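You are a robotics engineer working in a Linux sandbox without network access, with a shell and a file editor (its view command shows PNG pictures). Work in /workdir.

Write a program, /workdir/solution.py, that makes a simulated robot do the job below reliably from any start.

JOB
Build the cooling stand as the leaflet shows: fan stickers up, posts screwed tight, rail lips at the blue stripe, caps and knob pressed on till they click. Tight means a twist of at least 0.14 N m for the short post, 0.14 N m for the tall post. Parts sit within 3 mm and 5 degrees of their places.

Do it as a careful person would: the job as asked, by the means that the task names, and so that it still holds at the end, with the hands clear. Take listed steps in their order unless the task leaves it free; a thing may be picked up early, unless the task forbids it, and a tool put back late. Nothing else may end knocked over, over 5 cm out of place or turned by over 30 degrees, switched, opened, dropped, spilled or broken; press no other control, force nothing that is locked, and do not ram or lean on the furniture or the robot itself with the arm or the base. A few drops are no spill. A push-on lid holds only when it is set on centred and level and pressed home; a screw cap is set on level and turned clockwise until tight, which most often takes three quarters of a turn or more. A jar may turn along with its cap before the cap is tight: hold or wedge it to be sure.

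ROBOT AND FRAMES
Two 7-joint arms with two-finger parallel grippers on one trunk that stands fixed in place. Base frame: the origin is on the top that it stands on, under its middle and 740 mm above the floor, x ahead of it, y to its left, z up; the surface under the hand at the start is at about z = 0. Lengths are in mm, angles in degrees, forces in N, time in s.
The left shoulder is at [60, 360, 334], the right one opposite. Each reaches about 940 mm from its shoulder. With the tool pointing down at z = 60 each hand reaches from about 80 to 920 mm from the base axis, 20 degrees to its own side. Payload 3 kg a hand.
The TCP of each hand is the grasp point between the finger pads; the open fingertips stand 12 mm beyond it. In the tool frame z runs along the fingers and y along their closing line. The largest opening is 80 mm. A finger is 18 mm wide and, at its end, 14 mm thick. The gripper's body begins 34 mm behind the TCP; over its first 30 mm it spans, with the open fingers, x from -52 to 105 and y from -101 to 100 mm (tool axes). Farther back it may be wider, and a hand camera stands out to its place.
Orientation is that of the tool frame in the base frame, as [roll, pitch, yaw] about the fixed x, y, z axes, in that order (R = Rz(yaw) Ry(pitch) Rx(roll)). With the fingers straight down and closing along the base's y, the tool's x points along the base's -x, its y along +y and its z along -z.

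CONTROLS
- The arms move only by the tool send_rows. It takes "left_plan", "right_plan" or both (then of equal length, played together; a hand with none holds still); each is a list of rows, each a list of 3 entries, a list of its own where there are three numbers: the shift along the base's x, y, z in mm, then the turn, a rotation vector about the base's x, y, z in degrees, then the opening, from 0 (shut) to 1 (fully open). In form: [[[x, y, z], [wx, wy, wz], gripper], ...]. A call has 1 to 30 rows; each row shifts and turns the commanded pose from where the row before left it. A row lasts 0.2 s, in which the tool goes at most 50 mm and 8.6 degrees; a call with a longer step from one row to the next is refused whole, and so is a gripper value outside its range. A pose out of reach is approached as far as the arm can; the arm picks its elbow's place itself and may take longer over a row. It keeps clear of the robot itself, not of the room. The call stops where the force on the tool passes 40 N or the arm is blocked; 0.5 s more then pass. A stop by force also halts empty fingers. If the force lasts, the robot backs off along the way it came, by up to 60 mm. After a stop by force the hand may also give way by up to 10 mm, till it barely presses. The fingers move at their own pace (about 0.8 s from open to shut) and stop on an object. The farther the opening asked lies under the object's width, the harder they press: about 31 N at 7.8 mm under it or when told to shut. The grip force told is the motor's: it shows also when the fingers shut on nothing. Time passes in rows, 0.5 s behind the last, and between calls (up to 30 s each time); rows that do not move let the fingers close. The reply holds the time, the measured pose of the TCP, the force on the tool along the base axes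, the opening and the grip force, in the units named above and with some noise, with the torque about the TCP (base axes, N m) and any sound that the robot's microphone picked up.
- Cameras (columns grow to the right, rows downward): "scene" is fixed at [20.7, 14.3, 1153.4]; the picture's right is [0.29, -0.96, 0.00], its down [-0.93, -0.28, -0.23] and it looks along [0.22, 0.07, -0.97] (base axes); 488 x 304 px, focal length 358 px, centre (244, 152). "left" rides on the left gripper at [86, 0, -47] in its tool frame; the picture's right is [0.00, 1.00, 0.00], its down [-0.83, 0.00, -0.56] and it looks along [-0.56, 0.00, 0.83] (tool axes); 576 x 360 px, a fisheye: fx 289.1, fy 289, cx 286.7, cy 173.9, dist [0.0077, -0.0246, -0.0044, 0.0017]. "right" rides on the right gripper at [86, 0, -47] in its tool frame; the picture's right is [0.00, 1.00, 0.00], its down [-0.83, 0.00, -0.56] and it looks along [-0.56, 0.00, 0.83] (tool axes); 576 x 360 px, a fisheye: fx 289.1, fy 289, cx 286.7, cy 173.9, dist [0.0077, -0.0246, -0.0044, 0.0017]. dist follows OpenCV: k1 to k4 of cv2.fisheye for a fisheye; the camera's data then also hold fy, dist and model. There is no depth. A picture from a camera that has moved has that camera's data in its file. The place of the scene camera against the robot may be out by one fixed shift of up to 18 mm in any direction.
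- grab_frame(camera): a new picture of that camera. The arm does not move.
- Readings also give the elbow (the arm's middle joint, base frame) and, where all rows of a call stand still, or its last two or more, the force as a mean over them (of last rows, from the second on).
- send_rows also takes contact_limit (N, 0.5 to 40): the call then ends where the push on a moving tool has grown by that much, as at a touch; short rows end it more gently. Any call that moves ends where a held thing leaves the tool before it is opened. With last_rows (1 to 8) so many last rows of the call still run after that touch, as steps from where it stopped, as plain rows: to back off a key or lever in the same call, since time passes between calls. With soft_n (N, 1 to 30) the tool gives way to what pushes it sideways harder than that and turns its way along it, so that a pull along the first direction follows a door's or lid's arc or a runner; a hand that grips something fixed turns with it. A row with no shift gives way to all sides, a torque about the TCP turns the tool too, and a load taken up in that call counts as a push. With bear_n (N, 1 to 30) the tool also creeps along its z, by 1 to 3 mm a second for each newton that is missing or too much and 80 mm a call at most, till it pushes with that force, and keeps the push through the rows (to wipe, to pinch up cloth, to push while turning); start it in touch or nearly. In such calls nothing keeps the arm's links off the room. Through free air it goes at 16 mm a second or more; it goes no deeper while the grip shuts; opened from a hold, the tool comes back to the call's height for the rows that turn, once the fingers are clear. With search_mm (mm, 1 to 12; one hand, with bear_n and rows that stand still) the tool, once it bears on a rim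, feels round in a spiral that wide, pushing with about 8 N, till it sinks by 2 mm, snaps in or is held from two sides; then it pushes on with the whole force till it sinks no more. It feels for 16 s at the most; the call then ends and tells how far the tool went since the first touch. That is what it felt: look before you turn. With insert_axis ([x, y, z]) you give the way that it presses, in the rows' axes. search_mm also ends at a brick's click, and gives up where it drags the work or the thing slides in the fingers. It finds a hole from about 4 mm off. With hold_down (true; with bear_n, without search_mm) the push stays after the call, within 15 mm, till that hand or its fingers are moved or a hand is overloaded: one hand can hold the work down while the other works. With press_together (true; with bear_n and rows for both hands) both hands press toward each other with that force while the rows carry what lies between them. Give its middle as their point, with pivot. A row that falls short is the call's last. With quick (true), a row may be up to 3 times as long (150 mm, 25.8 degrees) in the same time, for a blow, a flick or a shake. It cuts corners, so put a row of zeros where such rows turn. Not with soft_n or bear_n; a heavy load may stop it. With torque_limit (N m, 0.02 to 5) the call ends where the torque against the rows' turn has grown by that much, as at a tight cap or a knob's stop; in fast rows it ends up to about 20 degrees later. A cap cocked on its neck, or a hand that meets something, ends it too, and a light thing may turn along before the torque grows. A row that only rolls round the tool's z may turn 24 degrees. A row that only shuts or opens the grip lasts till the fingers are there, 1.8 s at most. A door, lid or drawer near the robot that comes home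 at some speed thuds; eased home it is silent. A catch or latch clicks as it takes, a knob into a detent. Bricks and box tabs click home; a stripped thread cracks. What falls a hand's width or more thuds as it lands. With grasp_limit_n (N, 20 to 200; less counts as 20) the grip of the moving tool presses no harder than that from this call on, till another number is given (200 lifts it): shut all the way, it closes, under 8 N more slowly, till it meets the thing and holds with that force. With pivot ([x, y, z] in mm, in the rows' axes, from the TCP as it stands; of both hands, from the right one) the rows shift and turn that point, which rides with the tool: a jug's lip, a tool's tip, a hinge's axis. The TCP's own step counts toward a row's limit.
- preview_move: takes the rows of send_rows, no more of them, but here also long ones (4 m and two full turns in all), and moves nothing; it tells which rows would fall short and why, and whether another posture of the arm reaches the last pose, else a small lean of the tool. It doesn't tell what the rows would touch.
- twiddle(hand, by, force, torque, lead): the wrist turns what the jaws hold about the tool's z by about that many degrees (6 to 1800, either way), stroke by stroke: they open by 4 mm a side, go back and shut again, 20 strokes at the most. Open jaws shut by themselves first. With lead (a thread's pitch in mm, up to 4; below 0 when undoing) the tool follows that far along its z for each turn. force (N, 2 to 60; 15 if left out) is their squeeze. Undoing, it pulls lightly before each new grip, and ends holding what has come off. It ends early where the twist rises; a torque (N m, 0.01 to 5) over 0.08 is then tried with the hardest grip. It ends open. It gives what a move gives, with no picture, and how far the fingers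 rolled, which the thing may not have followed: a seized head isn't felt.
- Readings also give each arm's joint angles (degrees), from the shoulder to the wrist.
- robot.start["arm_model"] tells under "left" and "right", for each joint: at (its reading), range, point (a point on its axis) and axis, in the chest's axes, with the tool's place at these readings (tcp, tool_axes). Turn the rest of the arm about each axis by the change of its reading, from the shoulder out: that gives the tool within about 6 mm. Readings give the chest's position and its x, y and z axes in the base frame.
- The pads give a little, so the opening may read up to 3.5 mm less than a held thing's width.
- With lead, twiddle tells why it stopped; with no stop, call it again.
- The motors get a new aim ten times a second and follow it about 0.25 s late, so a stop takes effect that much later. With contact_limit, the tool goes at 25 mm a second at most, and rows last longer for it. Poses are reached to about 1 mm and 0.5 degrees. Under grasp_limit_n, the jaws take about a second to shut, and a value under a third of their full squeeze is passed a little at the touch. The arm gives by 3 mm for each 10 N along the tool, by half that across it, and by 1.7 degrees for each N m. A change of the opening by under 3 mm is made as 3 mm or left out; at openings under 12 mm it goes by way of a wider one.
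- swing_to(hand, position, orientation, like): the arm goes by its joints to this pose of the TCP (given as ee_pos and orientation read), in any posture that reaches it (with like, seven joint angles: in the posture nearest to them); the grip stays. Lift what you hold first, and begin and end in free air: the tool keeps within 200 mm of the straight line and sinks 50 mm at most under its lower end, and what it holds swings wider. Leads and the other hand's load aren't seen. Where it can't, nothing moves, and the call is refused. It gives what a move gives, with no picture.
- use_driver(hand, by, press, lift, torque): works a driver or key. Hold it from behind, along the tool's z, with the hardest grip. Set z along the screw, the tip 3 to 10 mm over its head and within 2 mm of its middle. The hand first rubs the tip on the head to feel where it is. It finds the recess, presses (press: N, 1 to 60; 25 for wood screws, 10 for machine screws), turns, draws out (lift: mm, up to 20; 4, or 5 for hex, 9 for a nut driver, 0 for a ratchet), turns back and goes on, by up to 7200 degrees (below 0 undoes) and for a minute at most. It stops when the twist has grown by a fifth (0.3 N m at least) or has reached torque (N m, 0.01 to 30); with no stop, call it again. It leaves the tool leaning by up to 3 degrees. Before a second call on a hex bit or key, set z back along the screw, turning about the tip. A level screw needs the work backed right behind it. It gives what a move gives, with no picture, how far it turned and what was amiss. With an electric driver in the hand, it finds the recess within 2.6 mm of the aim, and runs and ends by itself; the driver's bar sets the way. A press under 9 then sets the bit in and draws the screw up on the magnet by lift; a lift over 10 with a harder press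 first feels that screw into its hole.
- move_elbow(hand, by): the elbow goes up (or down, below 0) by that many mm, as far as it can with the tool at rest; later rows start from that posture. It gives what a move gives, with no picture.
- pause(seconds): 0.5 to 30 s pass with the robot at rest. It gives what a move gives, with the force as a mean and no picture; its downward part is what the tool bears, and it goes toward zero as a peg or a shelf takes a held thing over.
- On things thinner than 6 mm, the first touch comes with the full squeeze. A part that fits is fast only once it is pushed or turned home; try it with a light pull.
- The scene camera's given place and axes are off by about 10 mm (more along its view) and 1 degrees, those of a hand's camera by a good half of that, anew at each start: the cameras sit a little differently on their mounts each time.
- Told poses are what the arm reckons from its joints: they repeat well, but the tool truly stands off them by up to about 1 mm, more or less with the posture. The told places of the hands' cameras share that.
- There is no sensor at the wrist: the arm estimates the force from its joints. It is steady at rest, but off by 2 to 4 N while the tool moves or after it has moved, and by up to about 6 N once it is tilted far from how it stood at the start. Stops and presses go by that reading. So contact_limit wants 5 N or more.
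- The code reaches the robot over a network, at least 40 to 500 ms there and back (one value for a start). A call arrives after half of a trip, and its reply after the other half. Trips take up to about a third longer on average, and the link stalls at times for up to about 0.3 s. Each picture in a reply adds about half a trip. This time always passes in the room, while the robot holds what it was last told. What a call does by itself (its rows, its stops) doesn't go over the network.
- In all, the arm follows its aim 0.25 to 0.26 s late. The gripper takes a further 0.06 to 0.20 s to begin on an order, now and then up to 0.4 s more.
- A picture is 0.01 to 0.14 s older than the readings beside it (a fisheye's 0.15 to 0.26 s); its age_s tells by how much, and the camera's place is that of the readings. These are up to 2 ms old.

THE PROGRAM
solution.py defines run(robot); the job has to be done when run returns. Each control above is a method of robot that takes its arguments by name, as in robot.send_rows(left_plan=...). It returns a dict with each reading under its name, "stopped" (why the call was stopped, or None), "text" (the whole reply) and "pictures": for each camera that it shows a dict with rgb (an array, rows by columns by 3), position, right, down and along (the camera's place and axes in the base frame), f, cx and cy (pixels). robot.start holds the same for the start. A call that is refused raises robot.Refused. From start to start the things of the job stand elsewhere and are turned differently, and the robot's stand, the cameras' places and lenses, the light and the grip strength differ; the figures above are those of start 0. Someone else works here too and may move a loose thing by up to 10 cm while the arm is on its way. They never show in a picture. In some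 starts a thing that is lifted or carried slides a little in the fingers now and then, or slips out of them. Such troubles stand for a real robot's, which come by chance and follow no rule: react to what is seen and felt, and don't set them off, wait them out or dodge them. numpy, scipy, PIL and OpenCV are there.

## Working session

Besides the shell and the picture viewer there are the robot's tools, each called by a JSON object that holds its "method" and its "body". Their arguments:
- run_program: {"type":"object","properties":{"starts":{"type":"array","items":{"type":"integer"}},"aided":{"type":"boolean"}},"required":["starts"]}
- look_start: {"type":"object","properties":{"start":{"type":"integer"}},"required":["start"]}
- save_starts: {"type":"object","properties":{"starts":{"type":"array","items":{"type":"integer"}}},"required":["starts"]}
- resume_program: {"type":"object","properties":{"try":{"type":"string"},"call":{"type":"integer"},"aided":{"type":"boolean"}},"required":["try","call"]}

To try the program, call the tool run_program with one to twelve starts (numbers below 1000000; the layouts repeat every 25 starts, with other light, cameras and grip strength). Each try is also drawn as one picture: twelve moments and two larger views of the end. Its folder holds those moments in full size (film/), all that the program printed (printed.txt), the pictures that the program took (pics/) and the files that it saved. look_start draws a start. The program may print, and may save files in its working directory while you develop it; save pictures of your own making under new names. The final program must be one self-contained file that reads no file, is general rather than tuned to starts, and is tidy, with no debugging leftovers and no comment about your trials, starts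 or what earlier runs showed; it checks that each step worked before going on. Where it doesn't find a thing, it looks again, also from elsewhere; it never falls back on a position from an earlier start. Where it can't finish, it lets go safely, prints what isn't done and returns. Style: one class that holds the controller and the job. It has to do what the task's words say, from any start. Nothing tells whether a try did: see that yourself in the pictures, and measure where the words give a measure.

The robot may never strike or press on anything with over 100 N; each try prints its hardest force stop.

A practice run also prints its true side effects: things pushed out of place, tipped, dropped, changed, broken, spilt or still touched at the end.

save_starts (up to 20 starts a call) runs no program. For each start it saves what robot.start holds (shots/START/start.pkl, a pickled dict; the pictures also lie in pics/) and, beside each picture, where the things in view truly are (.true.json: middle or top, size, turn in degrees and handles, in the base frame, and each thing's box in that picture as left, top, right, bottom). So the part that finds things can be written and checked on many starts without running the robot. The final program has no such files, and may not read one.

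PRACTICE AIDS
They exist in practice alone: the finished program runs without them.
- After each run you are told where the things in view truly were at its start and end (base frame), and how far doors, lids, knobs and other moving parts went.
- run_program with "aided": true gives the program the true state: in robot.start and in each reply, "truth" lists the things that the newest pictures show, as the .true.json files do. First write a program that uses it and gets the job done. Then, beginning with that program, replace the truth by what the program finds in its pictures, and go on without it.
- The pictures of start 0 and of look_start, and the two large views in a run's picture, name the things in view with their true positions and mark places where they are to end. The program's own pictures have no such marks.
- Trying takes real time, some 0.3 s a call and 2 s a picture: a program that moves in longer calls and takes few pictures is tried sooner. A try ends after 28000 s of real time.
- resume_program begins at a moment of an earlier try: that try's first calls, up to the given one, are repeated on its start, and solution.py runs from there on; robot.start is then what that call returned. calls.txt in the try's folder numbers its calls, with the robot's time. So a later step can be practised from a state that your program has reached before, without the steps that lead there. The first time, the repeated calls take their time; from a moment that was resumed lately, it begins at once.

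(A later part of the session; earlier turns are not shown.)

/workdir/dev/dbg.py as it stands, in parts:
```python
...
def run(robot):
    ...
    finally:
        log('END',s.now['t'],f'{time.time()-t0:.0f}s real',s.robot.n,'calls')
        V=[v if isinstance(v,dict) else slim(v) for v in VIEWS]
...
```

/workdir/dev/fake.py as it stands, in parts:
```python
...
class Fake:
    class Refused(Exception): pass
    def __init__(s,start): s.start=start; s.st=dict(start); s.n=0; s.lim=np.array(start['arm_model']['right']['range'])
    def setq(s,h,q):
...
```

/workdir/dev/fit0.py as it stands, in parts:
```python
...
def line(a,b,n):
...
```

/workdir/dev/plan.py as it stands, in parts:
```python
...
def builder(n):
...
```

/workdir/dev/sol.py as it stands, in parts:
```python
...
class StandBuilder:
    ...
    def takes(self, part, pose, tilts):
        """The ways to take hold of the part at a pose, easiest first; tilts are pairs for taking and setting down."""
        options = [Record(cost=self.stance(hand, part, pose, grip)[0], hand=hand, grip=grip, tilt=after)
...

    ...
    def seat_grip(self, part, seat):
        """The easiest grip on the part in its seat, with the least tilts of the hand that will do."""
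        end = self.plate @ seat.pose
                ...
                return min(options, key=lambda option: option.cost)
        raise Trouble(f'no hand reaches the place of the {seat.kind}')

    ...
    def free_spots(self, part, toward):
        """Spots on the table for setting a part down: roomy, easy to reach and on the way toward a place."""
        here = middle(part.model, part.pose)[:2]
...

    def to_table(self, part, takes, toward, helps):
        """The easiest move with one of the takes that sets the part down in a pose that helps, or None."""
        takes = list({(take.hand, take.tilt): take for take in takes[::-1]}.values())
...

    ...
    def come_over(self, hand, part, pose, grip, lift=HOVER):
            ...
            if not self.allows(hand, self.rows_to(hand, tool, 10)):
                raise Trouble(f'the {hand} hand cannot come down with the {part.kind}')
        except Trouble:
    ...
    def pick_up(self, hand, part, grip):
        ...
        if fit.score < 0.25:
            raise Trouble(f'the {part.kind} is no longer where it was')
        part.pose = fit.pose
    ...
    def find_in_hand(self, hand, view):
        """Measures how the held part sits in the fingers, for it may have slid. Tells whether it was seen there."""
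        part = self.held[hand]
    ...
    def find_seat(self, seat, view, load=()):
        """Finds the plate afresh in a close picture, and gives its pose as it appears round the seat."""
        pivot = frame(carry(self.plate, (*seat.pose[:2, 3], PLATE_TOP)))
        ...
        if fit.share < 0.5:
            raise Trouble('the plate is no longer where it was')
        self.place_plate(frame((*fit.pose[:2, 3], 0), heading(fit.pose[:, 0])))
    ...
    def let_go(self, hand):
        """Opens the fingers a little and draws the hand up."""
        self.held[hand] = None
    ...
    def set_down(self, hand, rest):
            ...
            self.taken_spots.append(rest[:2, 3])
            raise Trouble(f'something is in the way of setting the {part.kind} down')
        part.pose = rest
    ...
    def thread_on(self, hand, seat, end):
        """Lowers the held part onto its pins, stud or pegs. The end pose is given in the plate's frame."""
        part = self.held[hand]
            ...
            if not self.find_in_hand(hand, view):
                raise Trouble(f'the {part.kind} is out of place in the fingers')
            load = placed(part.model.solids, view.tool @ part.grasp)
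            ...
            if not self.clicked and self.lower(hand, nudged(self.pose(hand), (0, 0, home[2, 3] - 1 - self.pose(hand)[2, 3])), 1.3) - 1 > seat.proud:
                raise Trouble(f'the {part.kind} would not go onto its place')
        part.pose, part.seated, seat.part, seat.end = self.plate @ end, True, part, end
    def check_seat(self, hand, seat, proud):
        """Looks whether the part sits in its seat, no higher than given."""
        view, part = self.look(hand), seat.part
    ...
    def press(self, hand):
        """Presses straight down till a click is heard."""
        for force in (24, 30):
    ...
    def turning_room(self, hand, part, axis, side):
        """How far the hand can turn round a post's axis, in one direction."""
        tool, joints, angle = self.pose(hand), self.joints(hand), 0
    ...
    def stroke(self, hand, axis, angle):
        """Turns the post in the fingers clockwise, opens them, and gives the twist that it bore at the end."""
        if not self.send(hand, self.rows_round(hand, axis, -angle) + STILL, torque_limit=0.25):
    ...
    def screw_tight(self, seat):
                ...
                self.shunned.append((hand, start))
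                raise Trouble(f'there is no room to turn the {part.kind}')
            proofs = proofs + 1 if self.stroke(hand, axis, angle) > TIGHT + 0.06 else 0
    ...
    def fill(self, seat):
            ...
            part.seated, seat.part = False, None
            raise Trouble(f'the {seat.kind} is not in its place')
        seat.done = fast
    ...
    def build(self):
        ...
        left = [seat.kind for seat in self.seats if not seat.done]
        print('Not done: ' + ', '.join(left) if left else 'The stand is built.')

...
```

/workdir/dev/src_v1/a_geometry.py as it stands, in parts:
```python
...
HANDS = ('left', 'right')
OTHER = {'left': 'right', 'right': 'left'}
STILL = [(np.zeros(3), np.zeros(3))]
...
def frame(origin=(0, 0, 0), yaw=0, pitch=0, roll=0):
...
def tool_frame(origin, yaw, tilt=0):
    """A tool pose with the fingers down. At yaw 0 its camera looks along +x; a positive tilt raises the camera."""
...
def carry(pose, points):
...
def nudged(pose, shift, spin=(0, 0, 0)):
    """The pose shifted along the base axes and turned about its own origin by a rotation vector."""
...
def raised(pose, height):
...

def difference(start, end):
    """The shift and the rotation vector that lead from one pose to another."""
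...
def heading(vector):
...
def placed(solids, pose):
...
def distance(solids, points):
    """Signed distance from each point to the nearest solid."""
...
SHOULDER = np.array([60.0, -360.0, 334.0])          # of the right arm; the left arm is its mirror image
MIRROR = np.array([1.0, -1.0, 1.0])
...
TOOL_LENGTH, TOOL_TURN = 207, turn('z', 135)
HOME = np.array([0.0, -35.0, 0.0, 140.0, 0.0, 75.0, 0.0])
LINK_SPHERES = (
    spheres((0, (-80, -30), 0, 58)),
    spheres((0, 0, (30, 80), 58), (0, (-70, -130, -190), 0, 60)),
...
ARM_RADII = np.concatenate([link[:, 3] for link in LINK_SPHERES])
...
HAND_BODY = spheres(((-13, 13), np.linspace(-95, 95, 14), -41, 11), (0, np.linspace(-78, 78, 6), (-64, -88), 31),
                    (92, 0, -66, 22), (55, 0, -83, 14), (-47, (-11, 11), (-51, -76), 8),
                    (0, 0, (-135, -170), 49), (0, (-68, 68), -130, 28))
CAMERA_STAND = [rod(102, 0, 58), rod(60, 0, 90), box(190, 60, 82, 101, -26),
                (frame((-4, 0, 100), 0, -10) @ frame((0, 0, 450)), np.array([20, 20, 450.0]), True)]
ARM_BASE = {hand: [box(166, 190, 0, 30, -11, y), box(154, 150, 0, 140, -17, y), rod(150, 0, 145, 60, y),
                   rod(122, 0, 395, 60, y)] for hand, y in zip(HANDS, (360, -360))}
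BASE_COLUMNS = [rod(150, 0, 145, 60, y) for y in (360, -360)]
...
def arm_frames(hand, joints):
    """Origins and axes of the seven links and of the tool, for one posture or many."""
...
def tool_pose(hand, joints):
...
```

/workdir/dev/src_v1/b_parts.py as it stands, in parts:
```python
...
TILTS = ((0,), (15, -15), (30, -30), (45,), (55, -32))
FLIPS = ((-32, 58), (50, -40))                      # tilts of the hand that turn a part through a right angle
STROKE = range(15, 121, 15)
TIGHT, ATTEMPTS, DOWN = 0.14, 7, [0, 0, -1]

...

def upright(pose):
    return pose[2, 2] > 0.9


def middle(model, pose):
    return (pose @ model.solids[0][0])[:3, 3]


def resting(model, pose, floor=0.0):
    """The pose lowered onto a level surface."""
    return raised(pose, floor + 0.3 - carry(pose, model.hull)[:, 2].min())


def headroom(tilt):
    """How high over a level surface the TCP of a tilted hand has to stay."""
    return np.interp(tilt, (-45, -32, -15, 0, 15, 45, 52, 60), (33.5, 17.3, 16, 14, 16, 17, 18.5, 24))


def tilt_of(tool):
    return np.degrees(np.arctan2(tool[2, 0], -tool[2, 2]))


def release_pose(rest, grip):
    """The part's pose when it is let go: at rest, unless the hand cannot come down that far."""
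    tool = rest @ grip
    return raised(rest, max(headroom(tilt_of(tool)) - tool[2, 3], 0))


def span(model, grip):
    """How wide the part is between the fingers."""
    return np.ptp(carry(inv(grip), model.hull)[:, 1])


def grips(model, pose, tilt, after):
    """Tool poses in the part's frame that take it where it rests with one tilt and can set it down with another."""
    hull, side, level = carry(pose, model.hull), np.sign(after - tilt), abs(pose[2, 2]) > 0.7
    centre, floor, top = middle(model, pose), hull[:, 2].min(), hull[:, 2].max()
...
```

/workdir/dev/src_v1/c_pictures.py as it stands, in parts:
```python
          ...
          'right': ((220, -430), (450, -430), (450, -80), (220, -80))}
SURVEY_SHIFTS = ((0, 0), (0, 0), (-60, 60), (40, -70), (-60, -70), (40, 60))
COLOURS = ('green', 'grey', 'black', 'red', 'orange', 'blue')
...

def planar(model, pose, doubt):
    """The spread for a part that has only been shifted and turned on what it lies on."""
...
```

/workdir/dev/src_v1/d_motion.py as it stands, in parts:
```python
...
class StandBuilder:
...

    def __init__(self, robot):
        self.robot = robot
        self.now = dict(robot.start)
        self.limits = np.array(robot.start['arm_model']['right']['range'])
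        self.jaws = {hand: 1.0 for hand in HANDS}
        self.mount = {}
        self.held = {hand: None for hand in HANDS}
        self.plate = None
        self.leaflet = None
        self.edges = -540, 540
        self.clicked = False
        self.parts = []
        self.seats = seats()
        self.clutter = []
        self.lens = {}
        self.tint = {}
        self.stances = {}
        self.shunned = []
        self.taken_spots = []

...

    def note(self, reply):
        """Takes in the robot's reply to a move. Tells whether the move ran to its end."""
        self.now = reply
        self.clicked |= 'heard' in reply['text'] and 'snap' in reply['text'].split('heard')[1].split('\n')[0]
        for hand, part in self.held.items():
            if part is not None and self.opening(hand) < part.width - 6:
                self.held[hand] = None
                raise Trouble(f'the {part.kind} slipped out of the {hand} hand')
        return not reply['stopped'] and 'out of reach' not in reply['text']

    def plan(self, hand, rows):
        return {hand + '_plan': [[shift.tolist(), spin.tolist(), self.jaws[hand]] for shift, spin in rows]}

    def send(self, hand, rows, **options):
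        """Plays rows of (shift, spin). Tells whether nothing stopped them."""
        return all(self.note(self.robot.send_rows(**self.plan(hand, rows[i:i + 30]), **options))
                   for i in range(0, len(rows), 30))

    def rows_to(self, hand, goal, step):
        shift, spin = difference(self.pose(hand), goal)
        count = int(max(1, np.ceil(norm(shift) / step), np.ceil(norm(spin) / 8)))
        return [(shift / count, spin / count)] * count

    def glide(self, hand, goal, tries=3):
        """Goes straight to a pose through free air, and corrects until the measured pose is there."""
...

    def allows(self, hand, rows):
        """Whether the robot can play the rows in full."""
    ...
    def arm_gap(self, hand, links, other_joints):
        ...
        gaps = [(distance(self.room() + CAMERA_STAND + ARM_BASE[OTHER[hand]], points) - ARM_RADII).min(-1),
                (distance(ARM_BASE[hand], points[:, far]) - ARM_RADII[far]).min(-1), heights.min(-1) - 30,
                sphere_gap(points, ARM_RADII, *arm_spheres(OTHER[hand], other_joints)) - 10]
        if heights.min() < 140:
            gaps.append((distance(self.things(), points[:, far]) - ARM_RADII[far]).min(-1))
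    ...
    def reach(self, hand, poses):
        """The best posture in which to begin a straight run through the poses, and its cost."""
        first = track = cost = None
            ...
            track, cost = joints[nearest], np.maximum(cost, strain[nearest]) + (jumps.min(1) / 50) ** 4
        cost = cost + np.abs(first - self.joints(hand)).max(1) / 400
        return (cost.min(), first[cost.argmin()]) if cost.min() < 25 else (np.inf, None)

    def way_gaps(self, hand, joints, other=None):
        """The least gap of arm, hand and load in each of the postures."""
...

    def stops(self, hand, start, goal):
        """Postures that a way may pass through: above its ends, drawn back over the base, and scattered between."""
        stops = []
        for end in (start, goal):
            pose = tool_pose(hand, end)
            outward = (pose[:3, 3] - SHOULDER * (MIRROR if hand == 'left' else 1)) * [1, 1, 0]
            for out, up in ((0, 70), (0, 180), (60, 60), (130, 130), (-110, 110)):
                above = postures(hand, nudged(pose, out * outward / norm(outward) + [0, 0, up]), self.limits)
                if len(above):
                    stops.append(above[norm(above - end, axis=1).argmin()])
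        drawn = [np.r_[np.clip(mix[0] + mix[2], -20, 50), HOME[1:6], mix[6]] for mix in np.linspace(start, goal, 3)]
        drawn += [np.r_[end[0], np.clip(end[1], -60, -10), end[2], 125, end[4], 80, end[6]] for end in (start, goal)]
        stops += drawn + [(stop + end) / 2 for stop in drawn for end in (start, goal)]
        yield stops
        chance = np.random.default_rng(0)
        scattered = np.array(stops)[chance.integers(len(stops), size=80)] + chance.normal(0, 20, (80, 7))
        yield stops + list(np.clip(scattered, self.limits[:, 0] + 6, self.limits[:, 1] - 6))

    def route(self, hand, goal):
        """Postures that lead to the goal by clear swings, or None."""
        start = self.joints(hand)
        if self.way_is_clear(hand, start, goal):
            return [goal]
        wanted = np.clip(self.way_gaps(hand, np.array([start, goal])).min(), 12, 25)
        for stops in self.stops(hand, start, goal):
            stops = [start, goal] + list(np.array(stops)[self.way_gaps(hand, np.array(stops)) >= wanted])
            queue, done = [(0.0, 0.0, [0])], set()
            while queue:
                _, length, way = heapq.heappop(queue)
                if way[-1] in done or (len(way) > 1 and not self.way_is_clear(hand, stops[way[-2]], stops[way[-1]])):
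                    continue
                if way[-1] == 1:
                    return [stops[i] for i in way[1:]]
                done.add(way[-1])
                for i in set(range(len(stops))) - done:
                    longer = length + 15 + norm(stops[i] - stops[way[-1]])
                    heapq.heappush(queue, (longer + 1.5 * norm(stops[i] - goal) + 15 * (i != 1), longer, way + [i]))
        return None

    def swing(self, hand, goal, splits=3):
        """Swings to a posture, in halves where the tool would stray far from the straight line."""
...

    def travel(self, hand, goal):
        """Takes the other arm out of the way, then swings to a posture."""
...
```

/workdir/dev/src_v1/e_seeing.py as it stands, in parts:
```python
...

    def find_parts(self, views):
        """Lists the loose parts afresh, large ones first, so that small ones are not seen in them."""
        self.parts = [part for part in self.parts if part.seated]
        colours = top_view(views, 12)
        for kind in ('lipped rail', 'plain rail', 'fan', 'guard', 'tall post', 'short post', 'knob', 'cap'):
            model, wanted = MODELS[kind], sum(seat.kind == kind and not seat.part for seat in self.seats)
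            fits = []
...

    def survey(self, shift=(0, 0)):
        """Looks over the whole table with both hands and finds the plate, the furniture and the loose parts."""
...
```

```bash
cd /workdir && python3 - <<'E'
import re
def sub(f,a,b,n=1):
    s=open(f).read(); assert s.count(a)>=1,(f,a); open(f,'w').write(s.replace(a,b,n))
def cut(f,a,b,new):
    s=open(f).read(); i=s.index(a); j=s.index(b,i) if b else len(s); open(f,'w').write(s[:i]+new+s[j:])
A,B,C,D='src/a_geometry.py','src/b_parts.py','src/c_pictures.py','src/d_motion.py'
sub(A,'''def difference(start, end):''','''def backed(tool, length):
    """The tool pose drawn back as steeply as it can without moving along its closing line."""
    way = np.array([0, 0, 1]) - tool[2, 1] * tool[:3, 1]
    return nudged(tool, length * way / norm(way))


def difference(start, end):''')
sub(A,'''HOME = np.array([0.0, -35.0, 0.0, 140.0, 0.0, 75.0, 0.0])
''','''HOME = np.array([0.0, -35.0, 0.0, 140.0, 0.0, 75.0, 0.0])
WAITING = np.array([25.0, -12.0, 0.0, 152.0, 0.0, 40.0])
''')
sub(B,'''FLIPS = ((-32, 58), (50, -40))                      # tilts of the hand that turn a part through a right angle
''','''FLIPS = ((-32, 58), (50, -40), (-25, 48))           # tilts of the hand that turn a part onto its next face
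''')
sub(B,'''TIGHT, ATTEMPTS, DOWN = 0.14, 7, [0, 0, -1]''','''TIGHT, STEPS, DOWN = 0.14, 40, [0, 0, -1]''')
cut(B,'def upright(pose)','def headroom','''def upright(pose):
    return pose[2, 2] > 0.9


def middle(model, pose):
    return (pose @ model.solids[0][0])[:3, 3]


def resting(model, pose, floor=0.0):
    """The pose lowered onto a level surface."""
    return raised(pose, floor + 0.3 - carry(pose, model.hull)[:, 2].min())


def footing(model, pose):
    """The direction in the part's frame that points up once it has toppled to rest, and how near it is to a tipping point."""
    up = pose[2, :3]
    axes = np.array([up * [1, 1, 0] + 1e-9, up * [0, 0, 1] + 1e-9]) if model.round else np.diag(up + 1e-9)
    loads = norm(axes / model.size, axis=1)
    best, second = np.argsort(-loads)[:2]
    return axes[best] / norm(axes[best]), loads[second] / loads[best]


def settled(model, pose):
    """The pose in which the part comes to rest when it is let go on the table."""
    up = pose[:3, :3] @ footing(model, pose)[0]
    axis = np.cross(up, (0, 0, 1))
    spin = axis * np.degrees(np.arctan2(norm(axis), up[2])) / (norm(axis) + 1e-12)
    level = nudged(pose, (0, 0, 0), spin)
    return resting(model, nudged(level, middle(model, pose) - middle(model, level)))


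''')
sub(B,'''    """Tool poses in the part's frame that take it where it rests with one tilt and can set it down with another."""
''','''    """Tool poses in the part's frame that take it with one tilt to its faces and can set it down with another."""
    pose = settled(model, pose)
''')

cut(D,'    def __init__','    # -----','''    def __init__(self, robot):
        self.robot = robot
        self.now = dict(robot.start)
        self.limits = np.array(robot.start['arm_model']['right']['range'])
        self.jaws = dict.fromkeys(HANDS, 1.0)
        self.held = dict.fromkeys(HANDS)
        self.free_air = dict.fromkeys(HANDS, 0.0)       # the height from which each hand last came straight down
        self.lens, self.mount, self.tint = {}, {}, {}   # each camera's told place in its hand, its error, its table tint
        self.plate = self.leaflet = None
        self.edges = -540, 540
        self.seats = seats()
        self.parts, self.clutter = [], []
        self.lost = []                                  # where parts were last seen that have to be looked for
        self.surveys, self.surveyed = 0, False
        self.clicked = False
        self.stances = {}
        self.shunned, self.taken_spots = [], []

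''')
cut(D,'    def note','    def plan','''    def note(self, reply):
        """Takes in the robot's reply to a move. Tells whether the move ran to its end."""
        self.now = reply
        self.clicked |= 'snap' in reply['text'].partition('heard')[2].partition('\\n')[0]
        for hand, part in self.held.items():
            if part and (self.opening(hand) < part.width - 6 or 'left the tool' in reply['text']):
                self.held[hand], part.pose = None, self.pose(hand) @ part.grasp
                self.lose(part, f'slipped out of the {hand} hand')
        return not reply['stopped'] and 'out of reach' not in reply['text']

    def lose(self, part, why):
        """Gives up the present step, since the part has to be looked for."""
        self.forget(part)
        raise Trouble(f'the {part.kind} {why}')

    def forget(self, part):
        self.parts = [other for other in self.parts if other is not part]
        self.lost.append(Record(kind=part.kind, spot=middle(part.model, part.pose)))
        for seat in self.seats:
            if seat.part is part:
                seat.part, seat.done = None, False

''')
cut(D,'    def glide','    def allows','''    def glide(self, hand, goal, tries=1):
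        """Goes straight to a pose through free air, and corrects while the measured pose is off."""
        for _ in range(tries):
            if not self.send(hand, self.rows_to(hand, goal, 20) + STILL):
                raise Trouble(f'the {hand} hand was held up')
            if norm((goal - self.pose(hand))[:2, 3]) < 0.45:
                return

    def lower(self, hand, goal, step):
        """Feels its way down to a pose. Gives the height by which the hand stays above it."""
        for _ in range(3):
            before = self.pose(hand)[2, 3]
            if self.send(hand, self.rows_to(hand, goal, step) + STILL, contact_limit=10):
                break
            if before - self.pose(hand)[2, 3] < 1.5:
                break
        return self.pose(hand)[2, 3] - goal[2, 3]

    def rise(self, hand):
        """Draws the hand back up into free air."""
        pose, way = self.pose(hand), raised if self.held[hand] else backed
        height, self.free_air[hand] = self.free_air[hand] - pose[2, 3], 0
        if height > 5:
            self.send(hand, self.rows_to(hand, way(pose, height), 15) + STILL)

''')
sub(D,'''(distance(ARM_BASE[hand], points[:, far]) - ARM_RADII[far]).min(-1), heights.min(-1) - 30,
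''','''(distance(ARM_BASE[hand], points[:, far]) - ARM_RADII[far]).min(-1), heights.min(-1) - 30,
                (distance([BASE_COLUMNS[hand == 'left']], points) - ARM_RADII).min(-1) - 22,
''')
sub(D,'''        """The best posture in which to begin a straight run through the poses, and its cost."""''','''        """The cost of a straight run through the poses, and the postures in which it best begins and ends."""''')
cut(D,'        cost = cost + np.abs(first','    def way_gaps','''        best = (cost + norm(first - self.joints(hand), axis=1) / (50 if self.held[hand] else 500)).argmin()
        return (cost[best], np.array([first[best], track[best]])) if cost[best] < 25 else (np.inf, None)

''')
cut(D,'    def stops','    def swing','''    def stops(self, hand, start, goal):
        """Postures that a way may pass through: over its ends and its line, drawn back, and scattered between."""
        ends, wishes = [tool_pose(hand, start), tool_pose(hand, goal)], []
        for pose, joints in zip(ends, (start, goal)):
            outward = (pose[:3, 3] - SHOULDER * (MIRROR if hand == 'left' else 1)) * [1, 1, 0]
            shifts = [out * outward / norm(outward) + [0, 0, up]
                      for out, up in ((0, 35), (0, 70), (0, 180), (60, 40), (130, 130), (-110, 110))]
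            wishes += [(nudged(pose, shift), joints) for shift in shifts]
        shift, spin = difference(*ends)
        for share, out, up in itertools.product((0.25, 0.5, 0.75), (0, 90), (15, 50)):
            wishes.append((nudged(ends[0], share * shift + [out, 0, up], share * spin), start + share * (goal - start)))
        options = [(postures(hand, pose, self.limits), joints) for pose, joints in wishes]
        stops = [found[norm(found - joints, axis=1).argmin()] for found, joints in options if len(found)]
        drawn = [np.r_[np.clip(mix[0] + mix[2], -20, 50), HOME[1:6], mix[6]] for mix in np.linspace(start, goal, 3)]
        drawn += [np.r_[end[0], np.clip(end[1], -60, -10), end[2], 125, end[4], 80, end[6]] for end in (start, goal)]
        stops += drawn + [(stop + end) / 2 for stop in drawn for end in (start, goal)]
        yield stops
        chance = np.random.default_rng(0)
        scattered = np.array(stops)[chance.integers(len(stops), size=80)] + chance.normal(0, 20, (80, 7))
        yield stops + list(np.clip(scattered, self.limits[:, 0] + 6, self.limits[:, 1] - 6))

    def route(self, hand, goal):
        """Postures that lead to the goal by clear swings, or None. A part is carried low where there is a choice."""
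        start = self.joints(hand)
        if not self.held[hand] and self.way_is_clear(hand, start, goal):
            return [goal]
        wanted = np.clip(self.way_gaps(hand, np.array([start, goal])).min(), 12, 25)
        for stops in self.stops(hand, start, goal):
            stops = np.vstack([start, goal, np.array(stops)[self.way_gaps(hand, np.array(stops)) >= wanted]])
            queue, done = [(0.0, 0.0, [0])], set()
            while queue:
                _, length, way = heapq.heappop(queue)
                if way[-1] in done or (len(way) > 1 and not self.way_is_clear(hand, *stops[way[-2:]])):
                    continue
                if way[-1] == 1:
                    return stops[way[1:]]
                done.add(way[-1])
                peaks = arm_frames(hand, np.linspace(stops[way[-1]], stops, 5))[-1][0][..., 2].max(0)
                lengths = length + 15 + norm(stops - stops[way[-1]], axis=1) * (np.maximum(peaks / 130, 1) ** 2
                                                                                if self.held[hand] else 1)
                for i in set(range(len(stops))) - done:
                    heapq.heappush(queue, (lengths[i] + 1.3 * norm(stops[i] - goal) + 15 * (i != 1), lengths[i], way + [i]))
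        return None

''')
cut(D,'    def travel',None,'''    def make_way(self, hand, track, later=()):
        """Parks the other arm so that it leaves room for some postures, and if it can for later ones as well."""
        def room(rest, postures):
            return min(sphere_gap(*arm_spheres(hand, joints), *arm_spheres(other, rest)) for joints in postures)

        other, both = OTHER[hand], [*track, *later]
        rests = [parked(other, tool_pose(hand, joints)[:3, 3]) for joints in both]
        enough = min(room(rests[0], track) - 2, 50)
        rests = [self.joints(other)] * bool(self.pose(other)[2, 3] > 450) + rests
        rest = max((rest for rest in rests if room(rest, track) > enough), key=lambda rest: min(room(rest, both), 50))
        if np.abs(self.joints(other) - rest).max() > 4:
            if self.route(other, rest) is None:
                self.follow(hand, np.r_[WAITING, self.joints(hand)[6]])
            self.follow(other, rest)

    def travel(self, hand, track, later=()):
        """Takes the other arm out of the way, then swings to the first of some postures."""
        self.make_way(hand, track, later)
        self.follow(hand, track[0])

    def visit(self, hand, poses):
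        """Travels to the easiest of the poses. Tells whether one could be reached."""
        options = [self.reach(hand, [pose]) for pose in poses]
        for _, track in sorted((option for option in options if option[1] is not None), key=lambda o: o[0]):
            if self.way_gaps(hand, track, parked(OTHER[hand], tool_pose(hand, track[0])[:3, 3]))[0] > 15:
                try:
                    self.travel(hand, track)
                    return True
                except Trouble:
                    continue
        return False
''')
E
cat > src/f_planning.py <<'E'

    # ------------------------------------------------------------------------------------------ choosing moves

    def stance(self, hand, part, pose, grip, lift=HOVER):
        """The cost of coming straight down to a grip on the part at a pose, and the postures above it and at it."""
        tool, width = pose @ grip, round(span(part.model, grip))
        key = (hand, id(part), width, lift, (np.round(tool, 1) + 0).tobytes())
        if key not in self.stances:
            shape = np.vstack([HAND_BODY, finger_points(min(width + 2 * FINGER_ROOM, 80))])
            points = np.array([carry(backed(tool, height), shape[:, :3]) for height in (0, 15, 35, lift)])
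            gap = self.hand_gap(hand, points, shape[:, 3], parked(OTHER[hand], tool[:3, 3]), [part]).min()
            shunned = any(hand == other and max(map(norm, difference(bad, tool))) < 17 for other, bad in self.shunned)
            self.stances[key] = np.inf, None
            if gap > 0.3 and (points[0, :, 2] - shape[:, 3]).min() > 0 and not shunned:
                cost, track = self.reach(hand, [backed(tool, lift), tool])
                self.stances[key] = cost + (max(8 - gap, 0) / 3) ** 2, track
        return self.stances[key]

    def takes(self, part, pose, tilts):
        """The ways to take hold of the part at a pose, easiest first; tilts are pairs for taking and setting down."""
        options = []
        for (before, after), hand in itertools.product(tilts, HANDS):
            for grip in grips(part.model, pose, before, after):
                cost, track = self.stance(hand, part, pose, grip)
                if cost < np.inf:
                    options.append(Record(part=part, hand=hand, grip=grip, tilts=(before, after), cost=cost, start=track[0]))
        return sorted(options, key=lambda option: option.cost)

    def move_of(self, take, cost, track, end=None, rest=None):
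        """A take that leads to an end pose on the plate or to a pose on the table."""
        cost += take.cost + (norm(track[0] - take.start) / 40 if cost < np.inf else 0)
        return Record(**{**vars(take), 'cost': cost, 'track': track, 'end': end, 'rest': rest})

    def seat_stance(self, part, seat, hand, grip, end):
        """The stance for seating the part at an end pose. A post needs room for a stroke as well."""
        cost, track = self.stance(hand, part, end, grip, seat.lift)
        if seat.screwed and cost < np.inf:
            room = [self.stance(hand, part, end @ frame(yaw=-angle), grip, seat.lift)[0] for angle in STROKE]
            cost += np.sum(np.cumsum(np.array(room) > 12) > 0) if room[1] < np.inf else np.inf
        return cost, track

    def seat_grip(self, part, seat):
        """The easiest grip on the part in its seat, with the least tilts of the hand that will do."""
        end = self.plate @ seat.pose
        for tilts in TILTS:
            options = [Record(cost=self.seat_stance(part, seat, hand, grip, end)[0], hand=hand, grip=grip, tilts=tilts)
                       for tilt in tilts for grip in grips(part.model, end, tilt, tilt) for hand in HANDS]
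            options = [option for option in options if option.cost < 20]
            if options:
                return min(options, key=lambda option: option.cost)
        self.shunned = []
        raise Trouble(f'no hand reaches the place of the {seat.kind}')

    def to_seat(self, takes, seat):
        """The easiest move that brings the part to the seat with one of the takes, or None."""
        best = Record(cost=np.inf)
        for take in takes:
            for angle in take.part.model.turns if take.cost < best.cost else ():
                end = seat.pose @ frame(yaw=angle)
                move = self.move_of(take, *self.seat_stance(take.part, seat, take.hand, take.grip, self.plate @ end), end)
                best = min(best, move, key=lambda option: option.cost)
        return best if best.cost < np.inf else None

    def free_spots(self, part, toward):
        """Spots on the table for setting a part down: roomy, easy to reach and on the way toward a place."""
        here = middle(part.model, part.pose)[:2]
        grid = np.array([here] + list(itertools.product(range(170, 620, 30), range(-510, 511, 30))))
        points = np.c_[grid, np.full(len(grid), 10)]
        room = distance(self.things([part]) + self.room() + CAMERA_STAND, points)
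        cost = (norm(grid - here, axis=1) + norm(grid - toward[:2], axis=1) + 3 * np.maximum(110 - room, 0)
                + 4 * np.maximum(230 - distance(BASE_COLUMNS, points), 0))
        spots = []
        for i in np.argsort(cost):
            if room[i] > 35 and all(norm(grid[i] - spot) > 70 for spot in spots + self.taken_spots):
                spots.append(grid[i])
        return spots[:14]

    def to_table(self, part, takes, toward, helps=None):
        """The easiest move with one of the takes that sets the part down in a pose that helps, or None."""
        takes = list({(take.hand, take.tilts): take for take in takes[::-1]}.values())
        around = self.things([part]) + self.room()
        for spot in self.free_spots(part, toward) if takes else ():
            moves = []
            for take, yaw in itertools.product(takes, range(0, 360, 30)):
                rest = resting(part.model, tool_frame((*spot, 0), yaw, take.tilts[1]) @ inv(take.grip))
                release = release_pose(rest, take.grip)
                if (footing(part.model, rest)[1] < 0.5 and release[2, 3] - rest[2, 3] < 7
                        and distance(around, carry(rest, part.model.edges[::5, 0])).min() > 20):
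                    moves.append(self.move_of(take, *self.stance(take.hand, part, release, take.grip), rest=rest))
            for move in sorted(moves, key=lambda move: move.cost)[:12]:
                if move.cost < 40 and (helps is None or helps(settled(part.model, move.rest))):
                    return move
        return None

    def moves(self, seat):
        """Moves that bring a part nearer to the seat, best first: straight there, turned over, or to a better spot."""
        def stands(part, pose):
            return upright(settled(part.model, pose))

        def direct(part, pose):
            return stands(part, pose) and self.to_seat(self.takes(part, pose, [(tilt, tilt) for tilt in tilts]), seat)

        there, level = (self.plate @ seat.pose)[:3, 3], [[(tilt, tilt) for tilt in group] for group in TILTS]
        loose = [part for part in self.parts if not part.seated]
        parts = sorted((part for part in loose if part.kind == seat.kind),
                       key=lambda part: (not stands(part, part.pose), norm(part.pose[:3, 3] - there)))
        tilts = self.seat_grip(parts[0], seat).tilts
        for part in parts:
            yield direct(part, part.pose)
        for part in parts:
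            def ready(pose):
                return direct(part, pose) if upright(pose) else self.takes(part, pose, FLIPS)

            flips = [] if stands(part, part.pose) else [(FLIPS, ready), (FLIPS, None)]
            for pairs, helps in flips + [(pairs, ready) for pairs in level]:
                yield self.to_table(part, self.takes(part, part.pose, pairs), there, helps)
        for part, pairs in itertools.product(parts, level):
            yield self.to_table(part, self.takes(part, part.pose, pairs), there,
                                lambda pose: norm((pose - part.pose)[:3, 3]) > 100)
        for part, other in itertools.product(parts, loose):
            if other is not part and self.blocks(other, part):
                for pairs in level:
                    yield self.to_table(other, self.takes(other, other.pose, pairs), other.pose[:3, 3],
                                        lambda pose: not self.blocks(other, part, pose))

    def blocks(self, other, part, pose=None):
        """Whether another part lies, or at a pose would lie, near enough to this one to keep the fingers from it."""
        solids = placed(other.model.solids, other.pose if pose is None else pose)
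        return distance(solids, carry(part.pose, part.model.edges[:, 0])).min() < (25 if pose is None else 60)

    def next_move(self, seat):
        self.stances = {}
        move = next(filter(None, self.moves(seat)), None)
        if move is None:
            self.shunned, self.taken_spots = [], []
            self.lose(next(part for part in self.parts if part.kind == seat.kind and not part.seated), 'cannot be taken')
        return move

    def onward(self, hand, seat):
        """Another move for the part in a hand, when the last one has failed, or None."""
        self.stances, part = {}, self.held[hand]
        part.failures += 1
        take = Record(**{**vars(part.move), 'cost': 0, 'start': self.joints(hand)})
        move = take.rest is None and part.failures < 3 and self.to_seat([take], seat)
        for after in take.tilts[::-1] if part.failures < 8 else ():
            take.tilts = take.tilts[0], after
            move = move or self.to_table(part, [take], self.pose(hand)[:3, 3])
        return move or None
E
cat > src/g_handling.py <<'E'

    # ------------------------------------------------------------------------------------------ handling parts

    def come_over(self, hand, tool, lift=HOVER, later=()):
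        """Travels to the posture from which the hand comes straight down to a pose."""
        track = self.reach(hand, [backed(tool, lift), tool])[1]
        try:
            if track is None:
                raise Trouble(f'the {hand} hand does not reach its place')
            self.travel(hand, track, later)
            if not self.allows(hand, self.rows_to(hand, tool, 10)):
                raise Trouble(f'the {hand} hand cannot come down')
        except Trouble:
            self.shunned.append((hand, tool))
            raise
        self.free_air[hand] = self.pose(hand)[2, 3]

    def reach_round(self, hand, tool):
        """Comes down to a pose with the fingers round a part. Tells whether nothing was in the way."""
        self.glide(hand, backed(tool, self.pose(hand)[2, 3] - tool[2, 3]))
        return self.lower(hand, backed(tool, 3), 4) < 2 and self.lower(hand, tool, 1.5) < 2

    def shut_on(self, hand, part, grip):
        self.grip(hand, 0)
        if abs(self.opening(hand) + 1 - span(part.model, grip)) > 3:
            self.lose(part, 'is not between the fingers')

    def pick_up(self, move):
        hand, part, grip = move.hand, move.part, move.grip
        self.grip(hand, span(part.model, grip) + 2 * FINGER_ROOM)
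        self.come_over(hand, part.pose @ grip, later=move.track)
        fit = fit_pose([self.look(hand)], part.model, part.pose, planar(part.model, part.pose, 3),
                       blockers=self.things([part]))
        if fit.score < 0.25:
            self.lose(part, 'is no longer where it was')
        part.pose = fit.pose
        if not self.reach_round(hand, part.pose @ grip):
            self.shunned.append((hand, part.pose @ grip))
            self.lose(part, 'could not be reached round')
        self.shut_on(hand, part, grip)
        part.grasp, part.width = inv(self.pose(hand)) @ part.pose, self.opening(hand)
        part.grasp[1, 3] = inv(grip)[1, 3]
        self.held[hand], part.move, part.failures = part, move, 0
        self.rise(hand)

    def find_in_hand(self, hand, view):
        """Measures how the held part sits in the fingers, for it may have slid. Tells whether it was seen there."""
        part, fits = self.held[hand], []
        for slide in (0, 5, 10):
            pose = raised(view.tool @ part.grasp, -slide)
            pivot = nudged(view.tool, middle(part.model, pose) - view.tool[:3, 3])
            fits.append(fit_pose([view], part.model, pose, (2.5, 0.5, 2.5, 0.4, 3, 0.4), pivot))
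            if fits[0].share > 0.75:
                break
        fit = max(fits, key=lambda fit: fit.share)
        if fit.share > 0.5:
            part.grasp = inv(view.tool) @ fit.pose
        return fit.share > 0.5

    def find_seat(self, seat, view, load=()):
        """Finds the plate afresh in a close picture, and gives its pose as it appears round the seat."""
        pivot = frame(carry(self.plate, (*seat.pose[:2, 3], PLATE_TOP)))
        others = [solid for part in self.parts if part.seated for solid in placed(part.model.solids, part.pose)]
        fit = fit_pose([view], MODELS['plate'], self.plate, (2, 2, 0.7, 0.05, 0.05, 0.6), pivot, others + list(load))
        if fit.share < 0.45:
            self.surveyed = False
            raise Trouble('the plate is no longer where it was')
        self.place_plate(frame((*fit.pose[:2, 3], 0), heading(fit.pose[:, 0])))
        return fit.pose

    def let_go(self, hand):
        """Opens the fingers a little and draws the hand up."""
        self.held[hand] = None
        if not self.jaws[hand]:
            self.grip(hand, self.opening(hand) + 1 + 2 * FINGER_ROOM)
        self.rise(hand)

    def set_down(self, move):
        """Sets the held part down on the table. How it came to rest has to be seen afterwards."""
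        hand, part = move.hand, move.part
        self.come_over(hand, release_pose(move.rest, move.grip) @ move.grip)
        seen = self.find_in_hand(hand, self.look(hand))
        tool = release_pose(move.rest, inv(part.grasp)) @ inv(part.grasp)
        self.glide(hand, raised(tool, self.pose(hand)[2, 3] - tool[2, 3]))
        above = self.lower(hand, raised(tool, 6), 4 if seen else 2) + 6
        if (above if above > 8 else self.lower(hand, raised(tool, -0.7), 1.2)) > (5 if seen else 25):
            self.taken_spots.append(move.rest[:2, 3])
            raise Trouble(f'something is in the way of setting the {part.kind} down')
        part.pose = settled(part.model, move.rest)
        self.forget(part)
        self.let_go(hand)

    def thread_on(self, move, seat):
        """Lowers the held part onto its pins, stud or pegs."""
        hand, part = move.hand, move.part
        self.come_over(hand, self.plate @ move.end @ move.grip, seat.lift)
        view = self.look(hand)
        if not self.find_in_hand(hand, view):
            raise Trouble(f'the {part.kind} is out of place in the fingers')
        home = self.find_seat(seat, view, placed(part.model.solids, view.tool @ part.grasp)) @ move.end @ inv(part.grasp)
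        self.glide(hand, raised(home, seat.lift))
        if self.lower(hand, raised(home, seat.depth + 2.5), 4) > 3:
            raise Trouble(f'the {part.kind} met something over its place')
        self.glide(hand, raised(home, seat.depth + 2), 3)
        self.clicked = False
        if self.lower(hand, raised(home, -1), 1.3) - 1 > seat.proud:
            self.send(hand, STILL * 10, bear_n=28 if seat.pressed else 10, search_mm=4, insert_axis=DOWN)
            below = raised(self.pose(hand), home[2, 3] - 1 - self.pose(hand)[2, 3])
            if not self.clicked and self.lower(hand, below, 1.3) - 1 > seat.proud:
                raise Trouble(f'the {part.kind} would not go onto its place')
        self.occupy(seat, part, move.end)

    def occupy(self, seat, part, end):
        part.pose, part.seated, seat.part, seat.end = self.plate @ end, True, part, end
        seat.done = not seat.pressed and not seat.screwed

    def check_seat(self, hand, seat, proud):
        """Looks whether the part sits in its seat, no higher than given."""
        view, part = self.look(hand), seat.part
        pose = self.find_seat(seat, view) @ inv(self.plate) @ part.pose
        fit = fit_pose([view], part.model, pose, (1, 1, 2, 0.5, 0.5, 0.5), blockers=self.things([part]))
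        if fit.share < 0.35 or norm(fit.x[:2]) > 3 or fit.x[2] > proud:
            self.lose(part, 'is not in its place')

    def seat_part(self, move, seat):
        """Puts the held part in its seat; presses a cap or the knob home, and starts a post on its thread."""
        hand, part = move.hand, move.part
        self.thread_on(move, seat)
        if seat.pressed:
            seat.done = self.press(hand)
        if seat.screwed:
            axis = frame((self.pose(hand) @ part.grasp)[:3, 3])
            self.stroke(hand, axis, self.turning_room(hand, part, axis, -1, 60))
        self.let_go(hand)
        self.check_seat(hand, seat, seat.proud + 1)

    def press(self, hand):
        """Presses straight down till a click is heard."""
        for force in (24, 30):
            if not self.clicked:
                self.send(hand, STILL * 8, bear_n=force, insert_axis=DOWN)
        return self.clicked

    def press_home(self, seat):
        """Presses a cap or the knob with the shut fingertips."""
        part, take = seat.part, self.seat_grip(seat.part, seat)
        grip = raised(take.grip, part.model.size[2] + 12 - take.grip[2, 3])
        self.grip(take.hand, 0)
        self.come_over(take.hand, self.plate @ seat.pose @ grip)
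        tool = self.find_seat(seat, self.look(take.hand)) @ seat.pose @ grip
        self.clicked = False
        self.lower(take.hand, raised(tool, 14), 4)
        self.lower(take.hand, raised(tool, -2), 1.3)
        seat.done = self.press(take.hand)
        self.rise(take.hand)
        self.check_seat(take.hand, seat, seat.proud)

    def turning_room(self, hand, part, axis, side, most):
        """How far the hand can turn round a post's axis, in one direction."""
        tool, joints, angle = self.pose(hand), self.joints(hand), 0
        shape = np.vstack([HAND_BODY, finger_points(part.model.size[0] + 2 * FINGER_ROOM)])
        while angle < most:
            pose = altered(tool, (0, 0, 0, 0, 0, side * (angle + 15)), axis)
            options = postures(hand, pose, self.limits)
            if not len(options):
                break
            nearest = options[norm(options - joints, axis=1).argmin()]
            gap = self.hand_gap(hand, carry(pose, shape[:, :3])[None], shape[:, 3], self.joints(OTHER[hand]), [part])
            if norm(nearest - joints) > 45 or gap[0] < 1 or self.strain(hand, nearest[None])[0] > 14:
                break
            joints, angle = nearest, angle + 15
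        while angle and not self.allows(hand, self.rows_round(hand, axis, side * angle)):
            angle -= 15
        return angle

    def rows_round(self, hand, axis, angle, goal=None):
        """Rows that turn the hand round an axis, and that end at a goal if one is given."""
        poses = [altered(self.pose(hand), (0, 0, 0, 0, 0, part), axis)
                 for part in np.linspace(0, angle, int(np.ceil(abs(angle) / 7.5)) + 1)]
        poses += [] if goal is None else [goal]
        return [difference(*pair) for pair in zip(poses, poses[1:])] + STILL

    def stroke(self, hand, axis, angle):
        """Turns the post in the fingers clockwise, opens them, and gives the twist that it bore at the end."""
        if not self.send(hand, self.rows_round(hand, axis, -angle), torque_limit=0.25):
            self.send(hand, self.rows_round(hand, axis, -4))
        loaded, self.held[hand] = self.now[hand + '_torque'][2], None
        self.grip(hand, self.opening(hand) + 1 + 2 * FINGER_ROOM)
        return loaded - self.now[hand + '_torque'][2]

    def screw_tight(self, seat):
        """Turns a post that stands on its stud, stroke by stroke, till several in a row have met the twist asked."""
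        part, take = seat.part, self.seat_grip(seat.part, seat)
        hand, grip = take.hand, raised(take.grip, 2)
        self.grip(hand, part.model.size[0] + 2 * FINGER_ROOM)
        self.come_over(hand, self.plate @ seat.pose @ grip, seat.lift)
        axis = self.find_seat(seat, self.look(hand)) @ seat.pose
        if not self.reach_round(hand, axis @ grip):
            self.lose(part, 'could not be reached round')
        ahead = self.turning_room(hand, part, axis, -1, 120)
        behind = self.turning_room(hand, part, axis, 1, 120 - ahead)
        if ahead + behind < 15:
            self.shunned.append((hand, axis @ grip))
            raise Trouble(f'there is no room to turn the {part.kind}')
        start, twists, turned = altered(axis, (0, 0, 0, 0, 0, behind)) @ grip, [0.0] * 8, 0
        while not seat.done and turned < 2400 and len(twists) < 150:
            back = difference(self.pose(hand), start)[1][2]
            self.send(hand, self.rows_round(hand, axis, back, start))
            self.shut_on(hand, part, grip)
            twists.append(self.stroke(hand, axis, ahead + behind))
            turned += back
            seat.done = (min(twists[-3:]) > TIGHT and np.mean(twists[-3:]) > TIGHT + 0.04) or np.mean(twists[-8:]) > TIGHT
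        self.let_go(hand)
        self.check_seat(hand, seat, 2)
E
cat > src/h_job.py <<'E'

    # ------------------------------------------------------------------------------------------ the job

    def holder(self):
        return next((hand for hand in HANDS if self.held[hand]), None)

    def deliver(self, move, seat):
        if move.rest is None:
            self.seat_part(move, seat)
        else:
            self.set_down(move)

    def put_down(self, hand):
        """Lowers the held part onto whatever is below it, and lets go."""
        part, pose = self.held[hand], self.pose(hand)
        self.free_air[hand] = pose[2, 3]
        self.lower(hand, raised(pose, headroom(tilt_of(pose)) - pose[2, 3]), 3)
        part.pose = self.pose(hand) @ part.grasp
        self.forget(part)
        self.let_go(hand)

    def advance(self, seat):
        """Does the one thing that is needed next for a seat."""
        hand = self.holder()
        if hand:
            move = self.onward(hand, seat if self.surveyed else None)
            return self.deliver(move, seat) if move else self.put_down(hand)
        if self.lost and self.surveyed:
            return self.seek(self.lost.pop(0))
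        if not self.surveyed or not (seat.part or any(part.kind == seat.kind and not part.seated for part in self.parts)):
            return self.survey()
        if seat.part:
            return self.screw_tight(seat) if seat.screwed else self.press_home(seat)
        move = self.next_move(seat)
        self.pick_up(move)
        self.deliver(move, seat)

    def back_off(self):
        """After a trouble, lifts what is held and not yet seated, and lets go of anything else."""
        for hand in HANDS:
            if self.held[hand] and not self.held[hand].seated:
                self.rise(hand)
            else:
                self.let_go(hand)

    def attempt(self, action, *arguments):
        """Tells whether an action went without trouble."""
        try:
            action(*arguments)
        except (Trouble, self.robot.Refused) as trouble:
            print(trouble)
            return False
        return True

    def build(self):
        """Works through the seats in the leaflet's order, and at the end takes the hands clear."""
        for seat in self.seats:
            self.shunned = []
            for _ in range(STEPS):
                if not seat.done and not self.attempt(self.advance, seat):
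                    self.attempt(self.back_off) or self.attempt(self.back_off)
            if not seat.done:
                break
        if self.holder():
            self.attempt(self.put_down, self.holder())
        for hand in HANDS:
            self.attempt(self.follow, hand, parked(hand, np.array([600, 0])))
        left = [seat.kind for seat in self.seats if not seat.done]
        print('Not done: ' + ', '.join(left) if left else 'The stand is built.')


def run(robot):
    StandBuilder(robot).build()
E
python3 - <<'E'
def sub(f,a,b,n=1):
    s=open(f).read(); assert s.count(a)>=1,(f,a); open(f,'w').write(s.replace(a,b,n))
def cut(f,a,b,new):
    s=open(f).read(); i=s.index(a); j=s.index(b,i) if b else len(s); open(f,'w').write(s[:i]+new+s[j:])
F='/workdir/src/f_planning.py'; E='/workdir/src/e_seeing.py'
sub(F,"move = take.rest is None and part.failures < 3 and self.to_seat([take], seat)","move = seat and take.rest is None and part.failures < 3 and self.to_seat([take], seat)")
sub(E,'''        """Lists the loose parts afresh, large ones first, so that small ones are not seen in them."""
        self.parts = [part for part in self.parts if part.seated]
''','''        """Finds the parts that are not known, large ones first, so that small ones are not seen in them."""
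''')
sub(E,"model, wanted = MODELS[kind], sum(seat.kind == kind and not seat.part for seat in self.seats)","model, wanted = MODELS[kind], self.missing(kind)")
sub(E,"    def find_parts(self, views):",'''    def missing(self, kind):
        return sum(seat.kind == kind for seat in self.seats) - sum(part.kind == kind for part in self.parts)

    def find_parts(self, views):''')
cut(E,'    def survey',None,'''    def survey(self):
        """Looks over the whole table with both hands and finds the plate, the furniture and the loose parts."""
        views, shift = [], SURVEY_SHIFTS[self.surveys % len(SURVEY_SHIFTS)]
        self.surveys += 1
        for hand in HANDS:
            self.grip(hand, 80)
            own = [view for spot in SURVEY[hand] for view in self.look_at(hand, (*np.add(spot, shift), 0), [0], 34, 420)]
            views += own if hand in self.mount else self.calibrate(hand, own)
        self.place_plate(self.find_plate(views))
        self.find_furniture(views)
        self.find_parts(views)
        self.surveyed = True

    def look_round(self, spot):
        """Close pictures of a spot from above and from several sides."""
        views, sides = [], [(0, 34, 250), (0, -5, 220), (100, 0, 220), (180, 0, 220), (-100, 0, 220)]
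        target = (*spot[:2], self.floor_under(spot) + 10)
        for hand in sorted(HANDS, key=lambda hand: self.pose(hand)[2, 3]):
            if len(views) < 4:
                self.grip(hand, 80)
                for side in list(sides):
                    yaw, tilt, away = side
                    own = self.look_at(hand, target, yaw + np.array([0, -30, 30]), tilt, away)
                    views, sides = views + own, [other for other in sides if not own or other != side]
        return views

    def seek(self, lost):
        """Looks closely for a part round the spot where it was last seen."""
        self.find_parts(self.look_round(lost.spot))
''')
sub('/workdir/src/c_pictures.py',"SURVEY_SHIFTS = ((0, 0), (0, 0), ","SURVEY_SHIFTS = ((0, 0), ")
E
bash dev/mk.sh; cat > dev/t16.py <<'E'
from plan import *
for n in map(int,sys.argv[1:]) if len(sys.argv)>1 else range(25):
    b=builder(n); out=[]; t0=time.time()
    for seat in b.seats:
        c=[p for p in b.parts if p.kind==seat.kind and not p.seated]
        if not c: 
            b.parts.append(Record(kind=seat.kind,model=MODELS[seat.kind],pose=b.plate@seat.pose,seated=True)); out.append('-'); continue
        p=c[0]; o=seat.kind[0]+':'
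        try:
          for k in range(6):
            m=b.next_move(seat); p=m.part; T=p.pose@m.grip; t=tilt_of(T)
            o+=('' if p.kind==seat.kind else f'[{p.kind}]')+f'{m.hand[0]}{m.cost:.0f}'+(f'/{t:.0f}' if abs(t)>1 else '')
            # routes
            h=m.hand; tr=b.stance(h,p,p.pose,m.grip)[1]; b.grip(h,span(p.model,m.grip)+10); b.travel(h,tr,m.track)
            p.grasp=inv(m.grip); p.width=0; b.held[h]=p; q0=b.joints(OTHER[h]); zs=[]; sw=b.robot.swing_to
            def rec(hand,position,orientation,like):
                if hand==h: zs.append(arm_frames(h,np.linspace(b.joints(h),like,7))[-1][0][:,2].max())
                return sw(hand,position,orientation,like)
            b.robot.swing_to=rec
            try:
                tool=b.plate@m.end@m.grip if m.rest is None else release_pose(m.rest,m.grip)@m.grip
                b.travel(h,b.reach(h,[backed(tool,seat.lift if m.rest is None else 60),tool])[1])
            finally: b.robot.swing_to=sw; b.held[h]=None
            o+=(f'^{max(zs):.0f}' if max(zs)>150 else '')+('P' if norm(q0-b.joints(OTHER[h]))>1 else '')
            if m.rest is None: break
            p.pose=settled(p.model,m.rest); o+='>'
        except Trouble as e: o+=f'!!{e} {p.pose[:2,3].round()}'; b.parts+=[q for q in c if not any(q is r for r in b.parts)]
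        p.pose=b.plate@seat.pose; p.seated=True; out.append(o)
    print(n,f'{time.time()-t0:.0f}s',' '.join(out),flush=True)
E
python3 - <<'E'
s=open('/workdir/dev/fake.py').read()
s=s.replace("s.st=dict(start);","s.st=dict(start,text='',stopped=None);")
open('/workdir/dev/fake.py','w').write(s)
E
export OMP_NUM_THREADS=1 OPENBLAS_NUM_THREADS=1; (timeout 560 python3 dev/t16.py 22 1 13 > /tmp/a.txt 2>&1 &  timeout 560 python3 dev/t16.py 0 24 11 > /tmp/b.txt 2>&1; wait); cat /tmp/a.txt /tmp/b.txt
```

```text
22 26s f:r8 f:l16 f:r2/-15>l7 g:r3 g:l11 g:l9 c:r12 c:l11 c:l12 c:l8 c:l9 c:l4/-30>l7 - s:l10/-32>r1 s:l1>l1>l0>l10/-32>l2 t:r6/-32>l4 t:l3/-32>l1 l:l9^159 p:r3
1 22s f:r10 f:l33 f:r7/-30>r8 g:r3 g:r6 g:l12 c:l7 c:l7 c:l12 c:l8 c:r15 c:l4/-32>l10 k:r7 s:l2 s:l0>l9/-32>r6 t:l5/-32>l1 t:r10/50>l6 l:l6 p:l2/15>l3
13 19s f:r7 f:r12 f:l17 g:r3 g:r6 g:l9 c:r10 c:l9 c:l9 c:l7 c:r21 c:l12/-30^195>l6 k:l4 s:l13^168 s:l7/-32>l2 t:r9/-32>l4^151 t:l4/-32>r5 l:l6^158 p:r2
0 22s f:r9 f:l19 f:l20 g:r4 g:l13 g:l16 c:l13 - - - - - k:r7 s:l1>l0>l0>l0>l0>l0> s:l5/-32>r9/-15 t:r5/-32>r1 t:r7/50>r9 l:l14^164 p:r2
24 15s f:r8 f:l22 f:!!the fan cannot be taken [185. 378.] g:r3 g:l15 g:l8 c:r9 c:r9 c:r13 - - - - s:r7/-32>r6 s:l4/-32>l2 t:l9/50>r4 t:l3/-32>l1 l:l12^254 p:r2
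11 13s f:r10 f:l15/-15^163>l7 f:r2/-30>l14 g:l3 g:l5 g:l8 c:l9 c:r13 c:r19 c:r22 c:r15 c:!!the cap cannot be taken [ 150. -301.] - s:l4 s:r5/-32>r33 - - l:l2 p:r4
```

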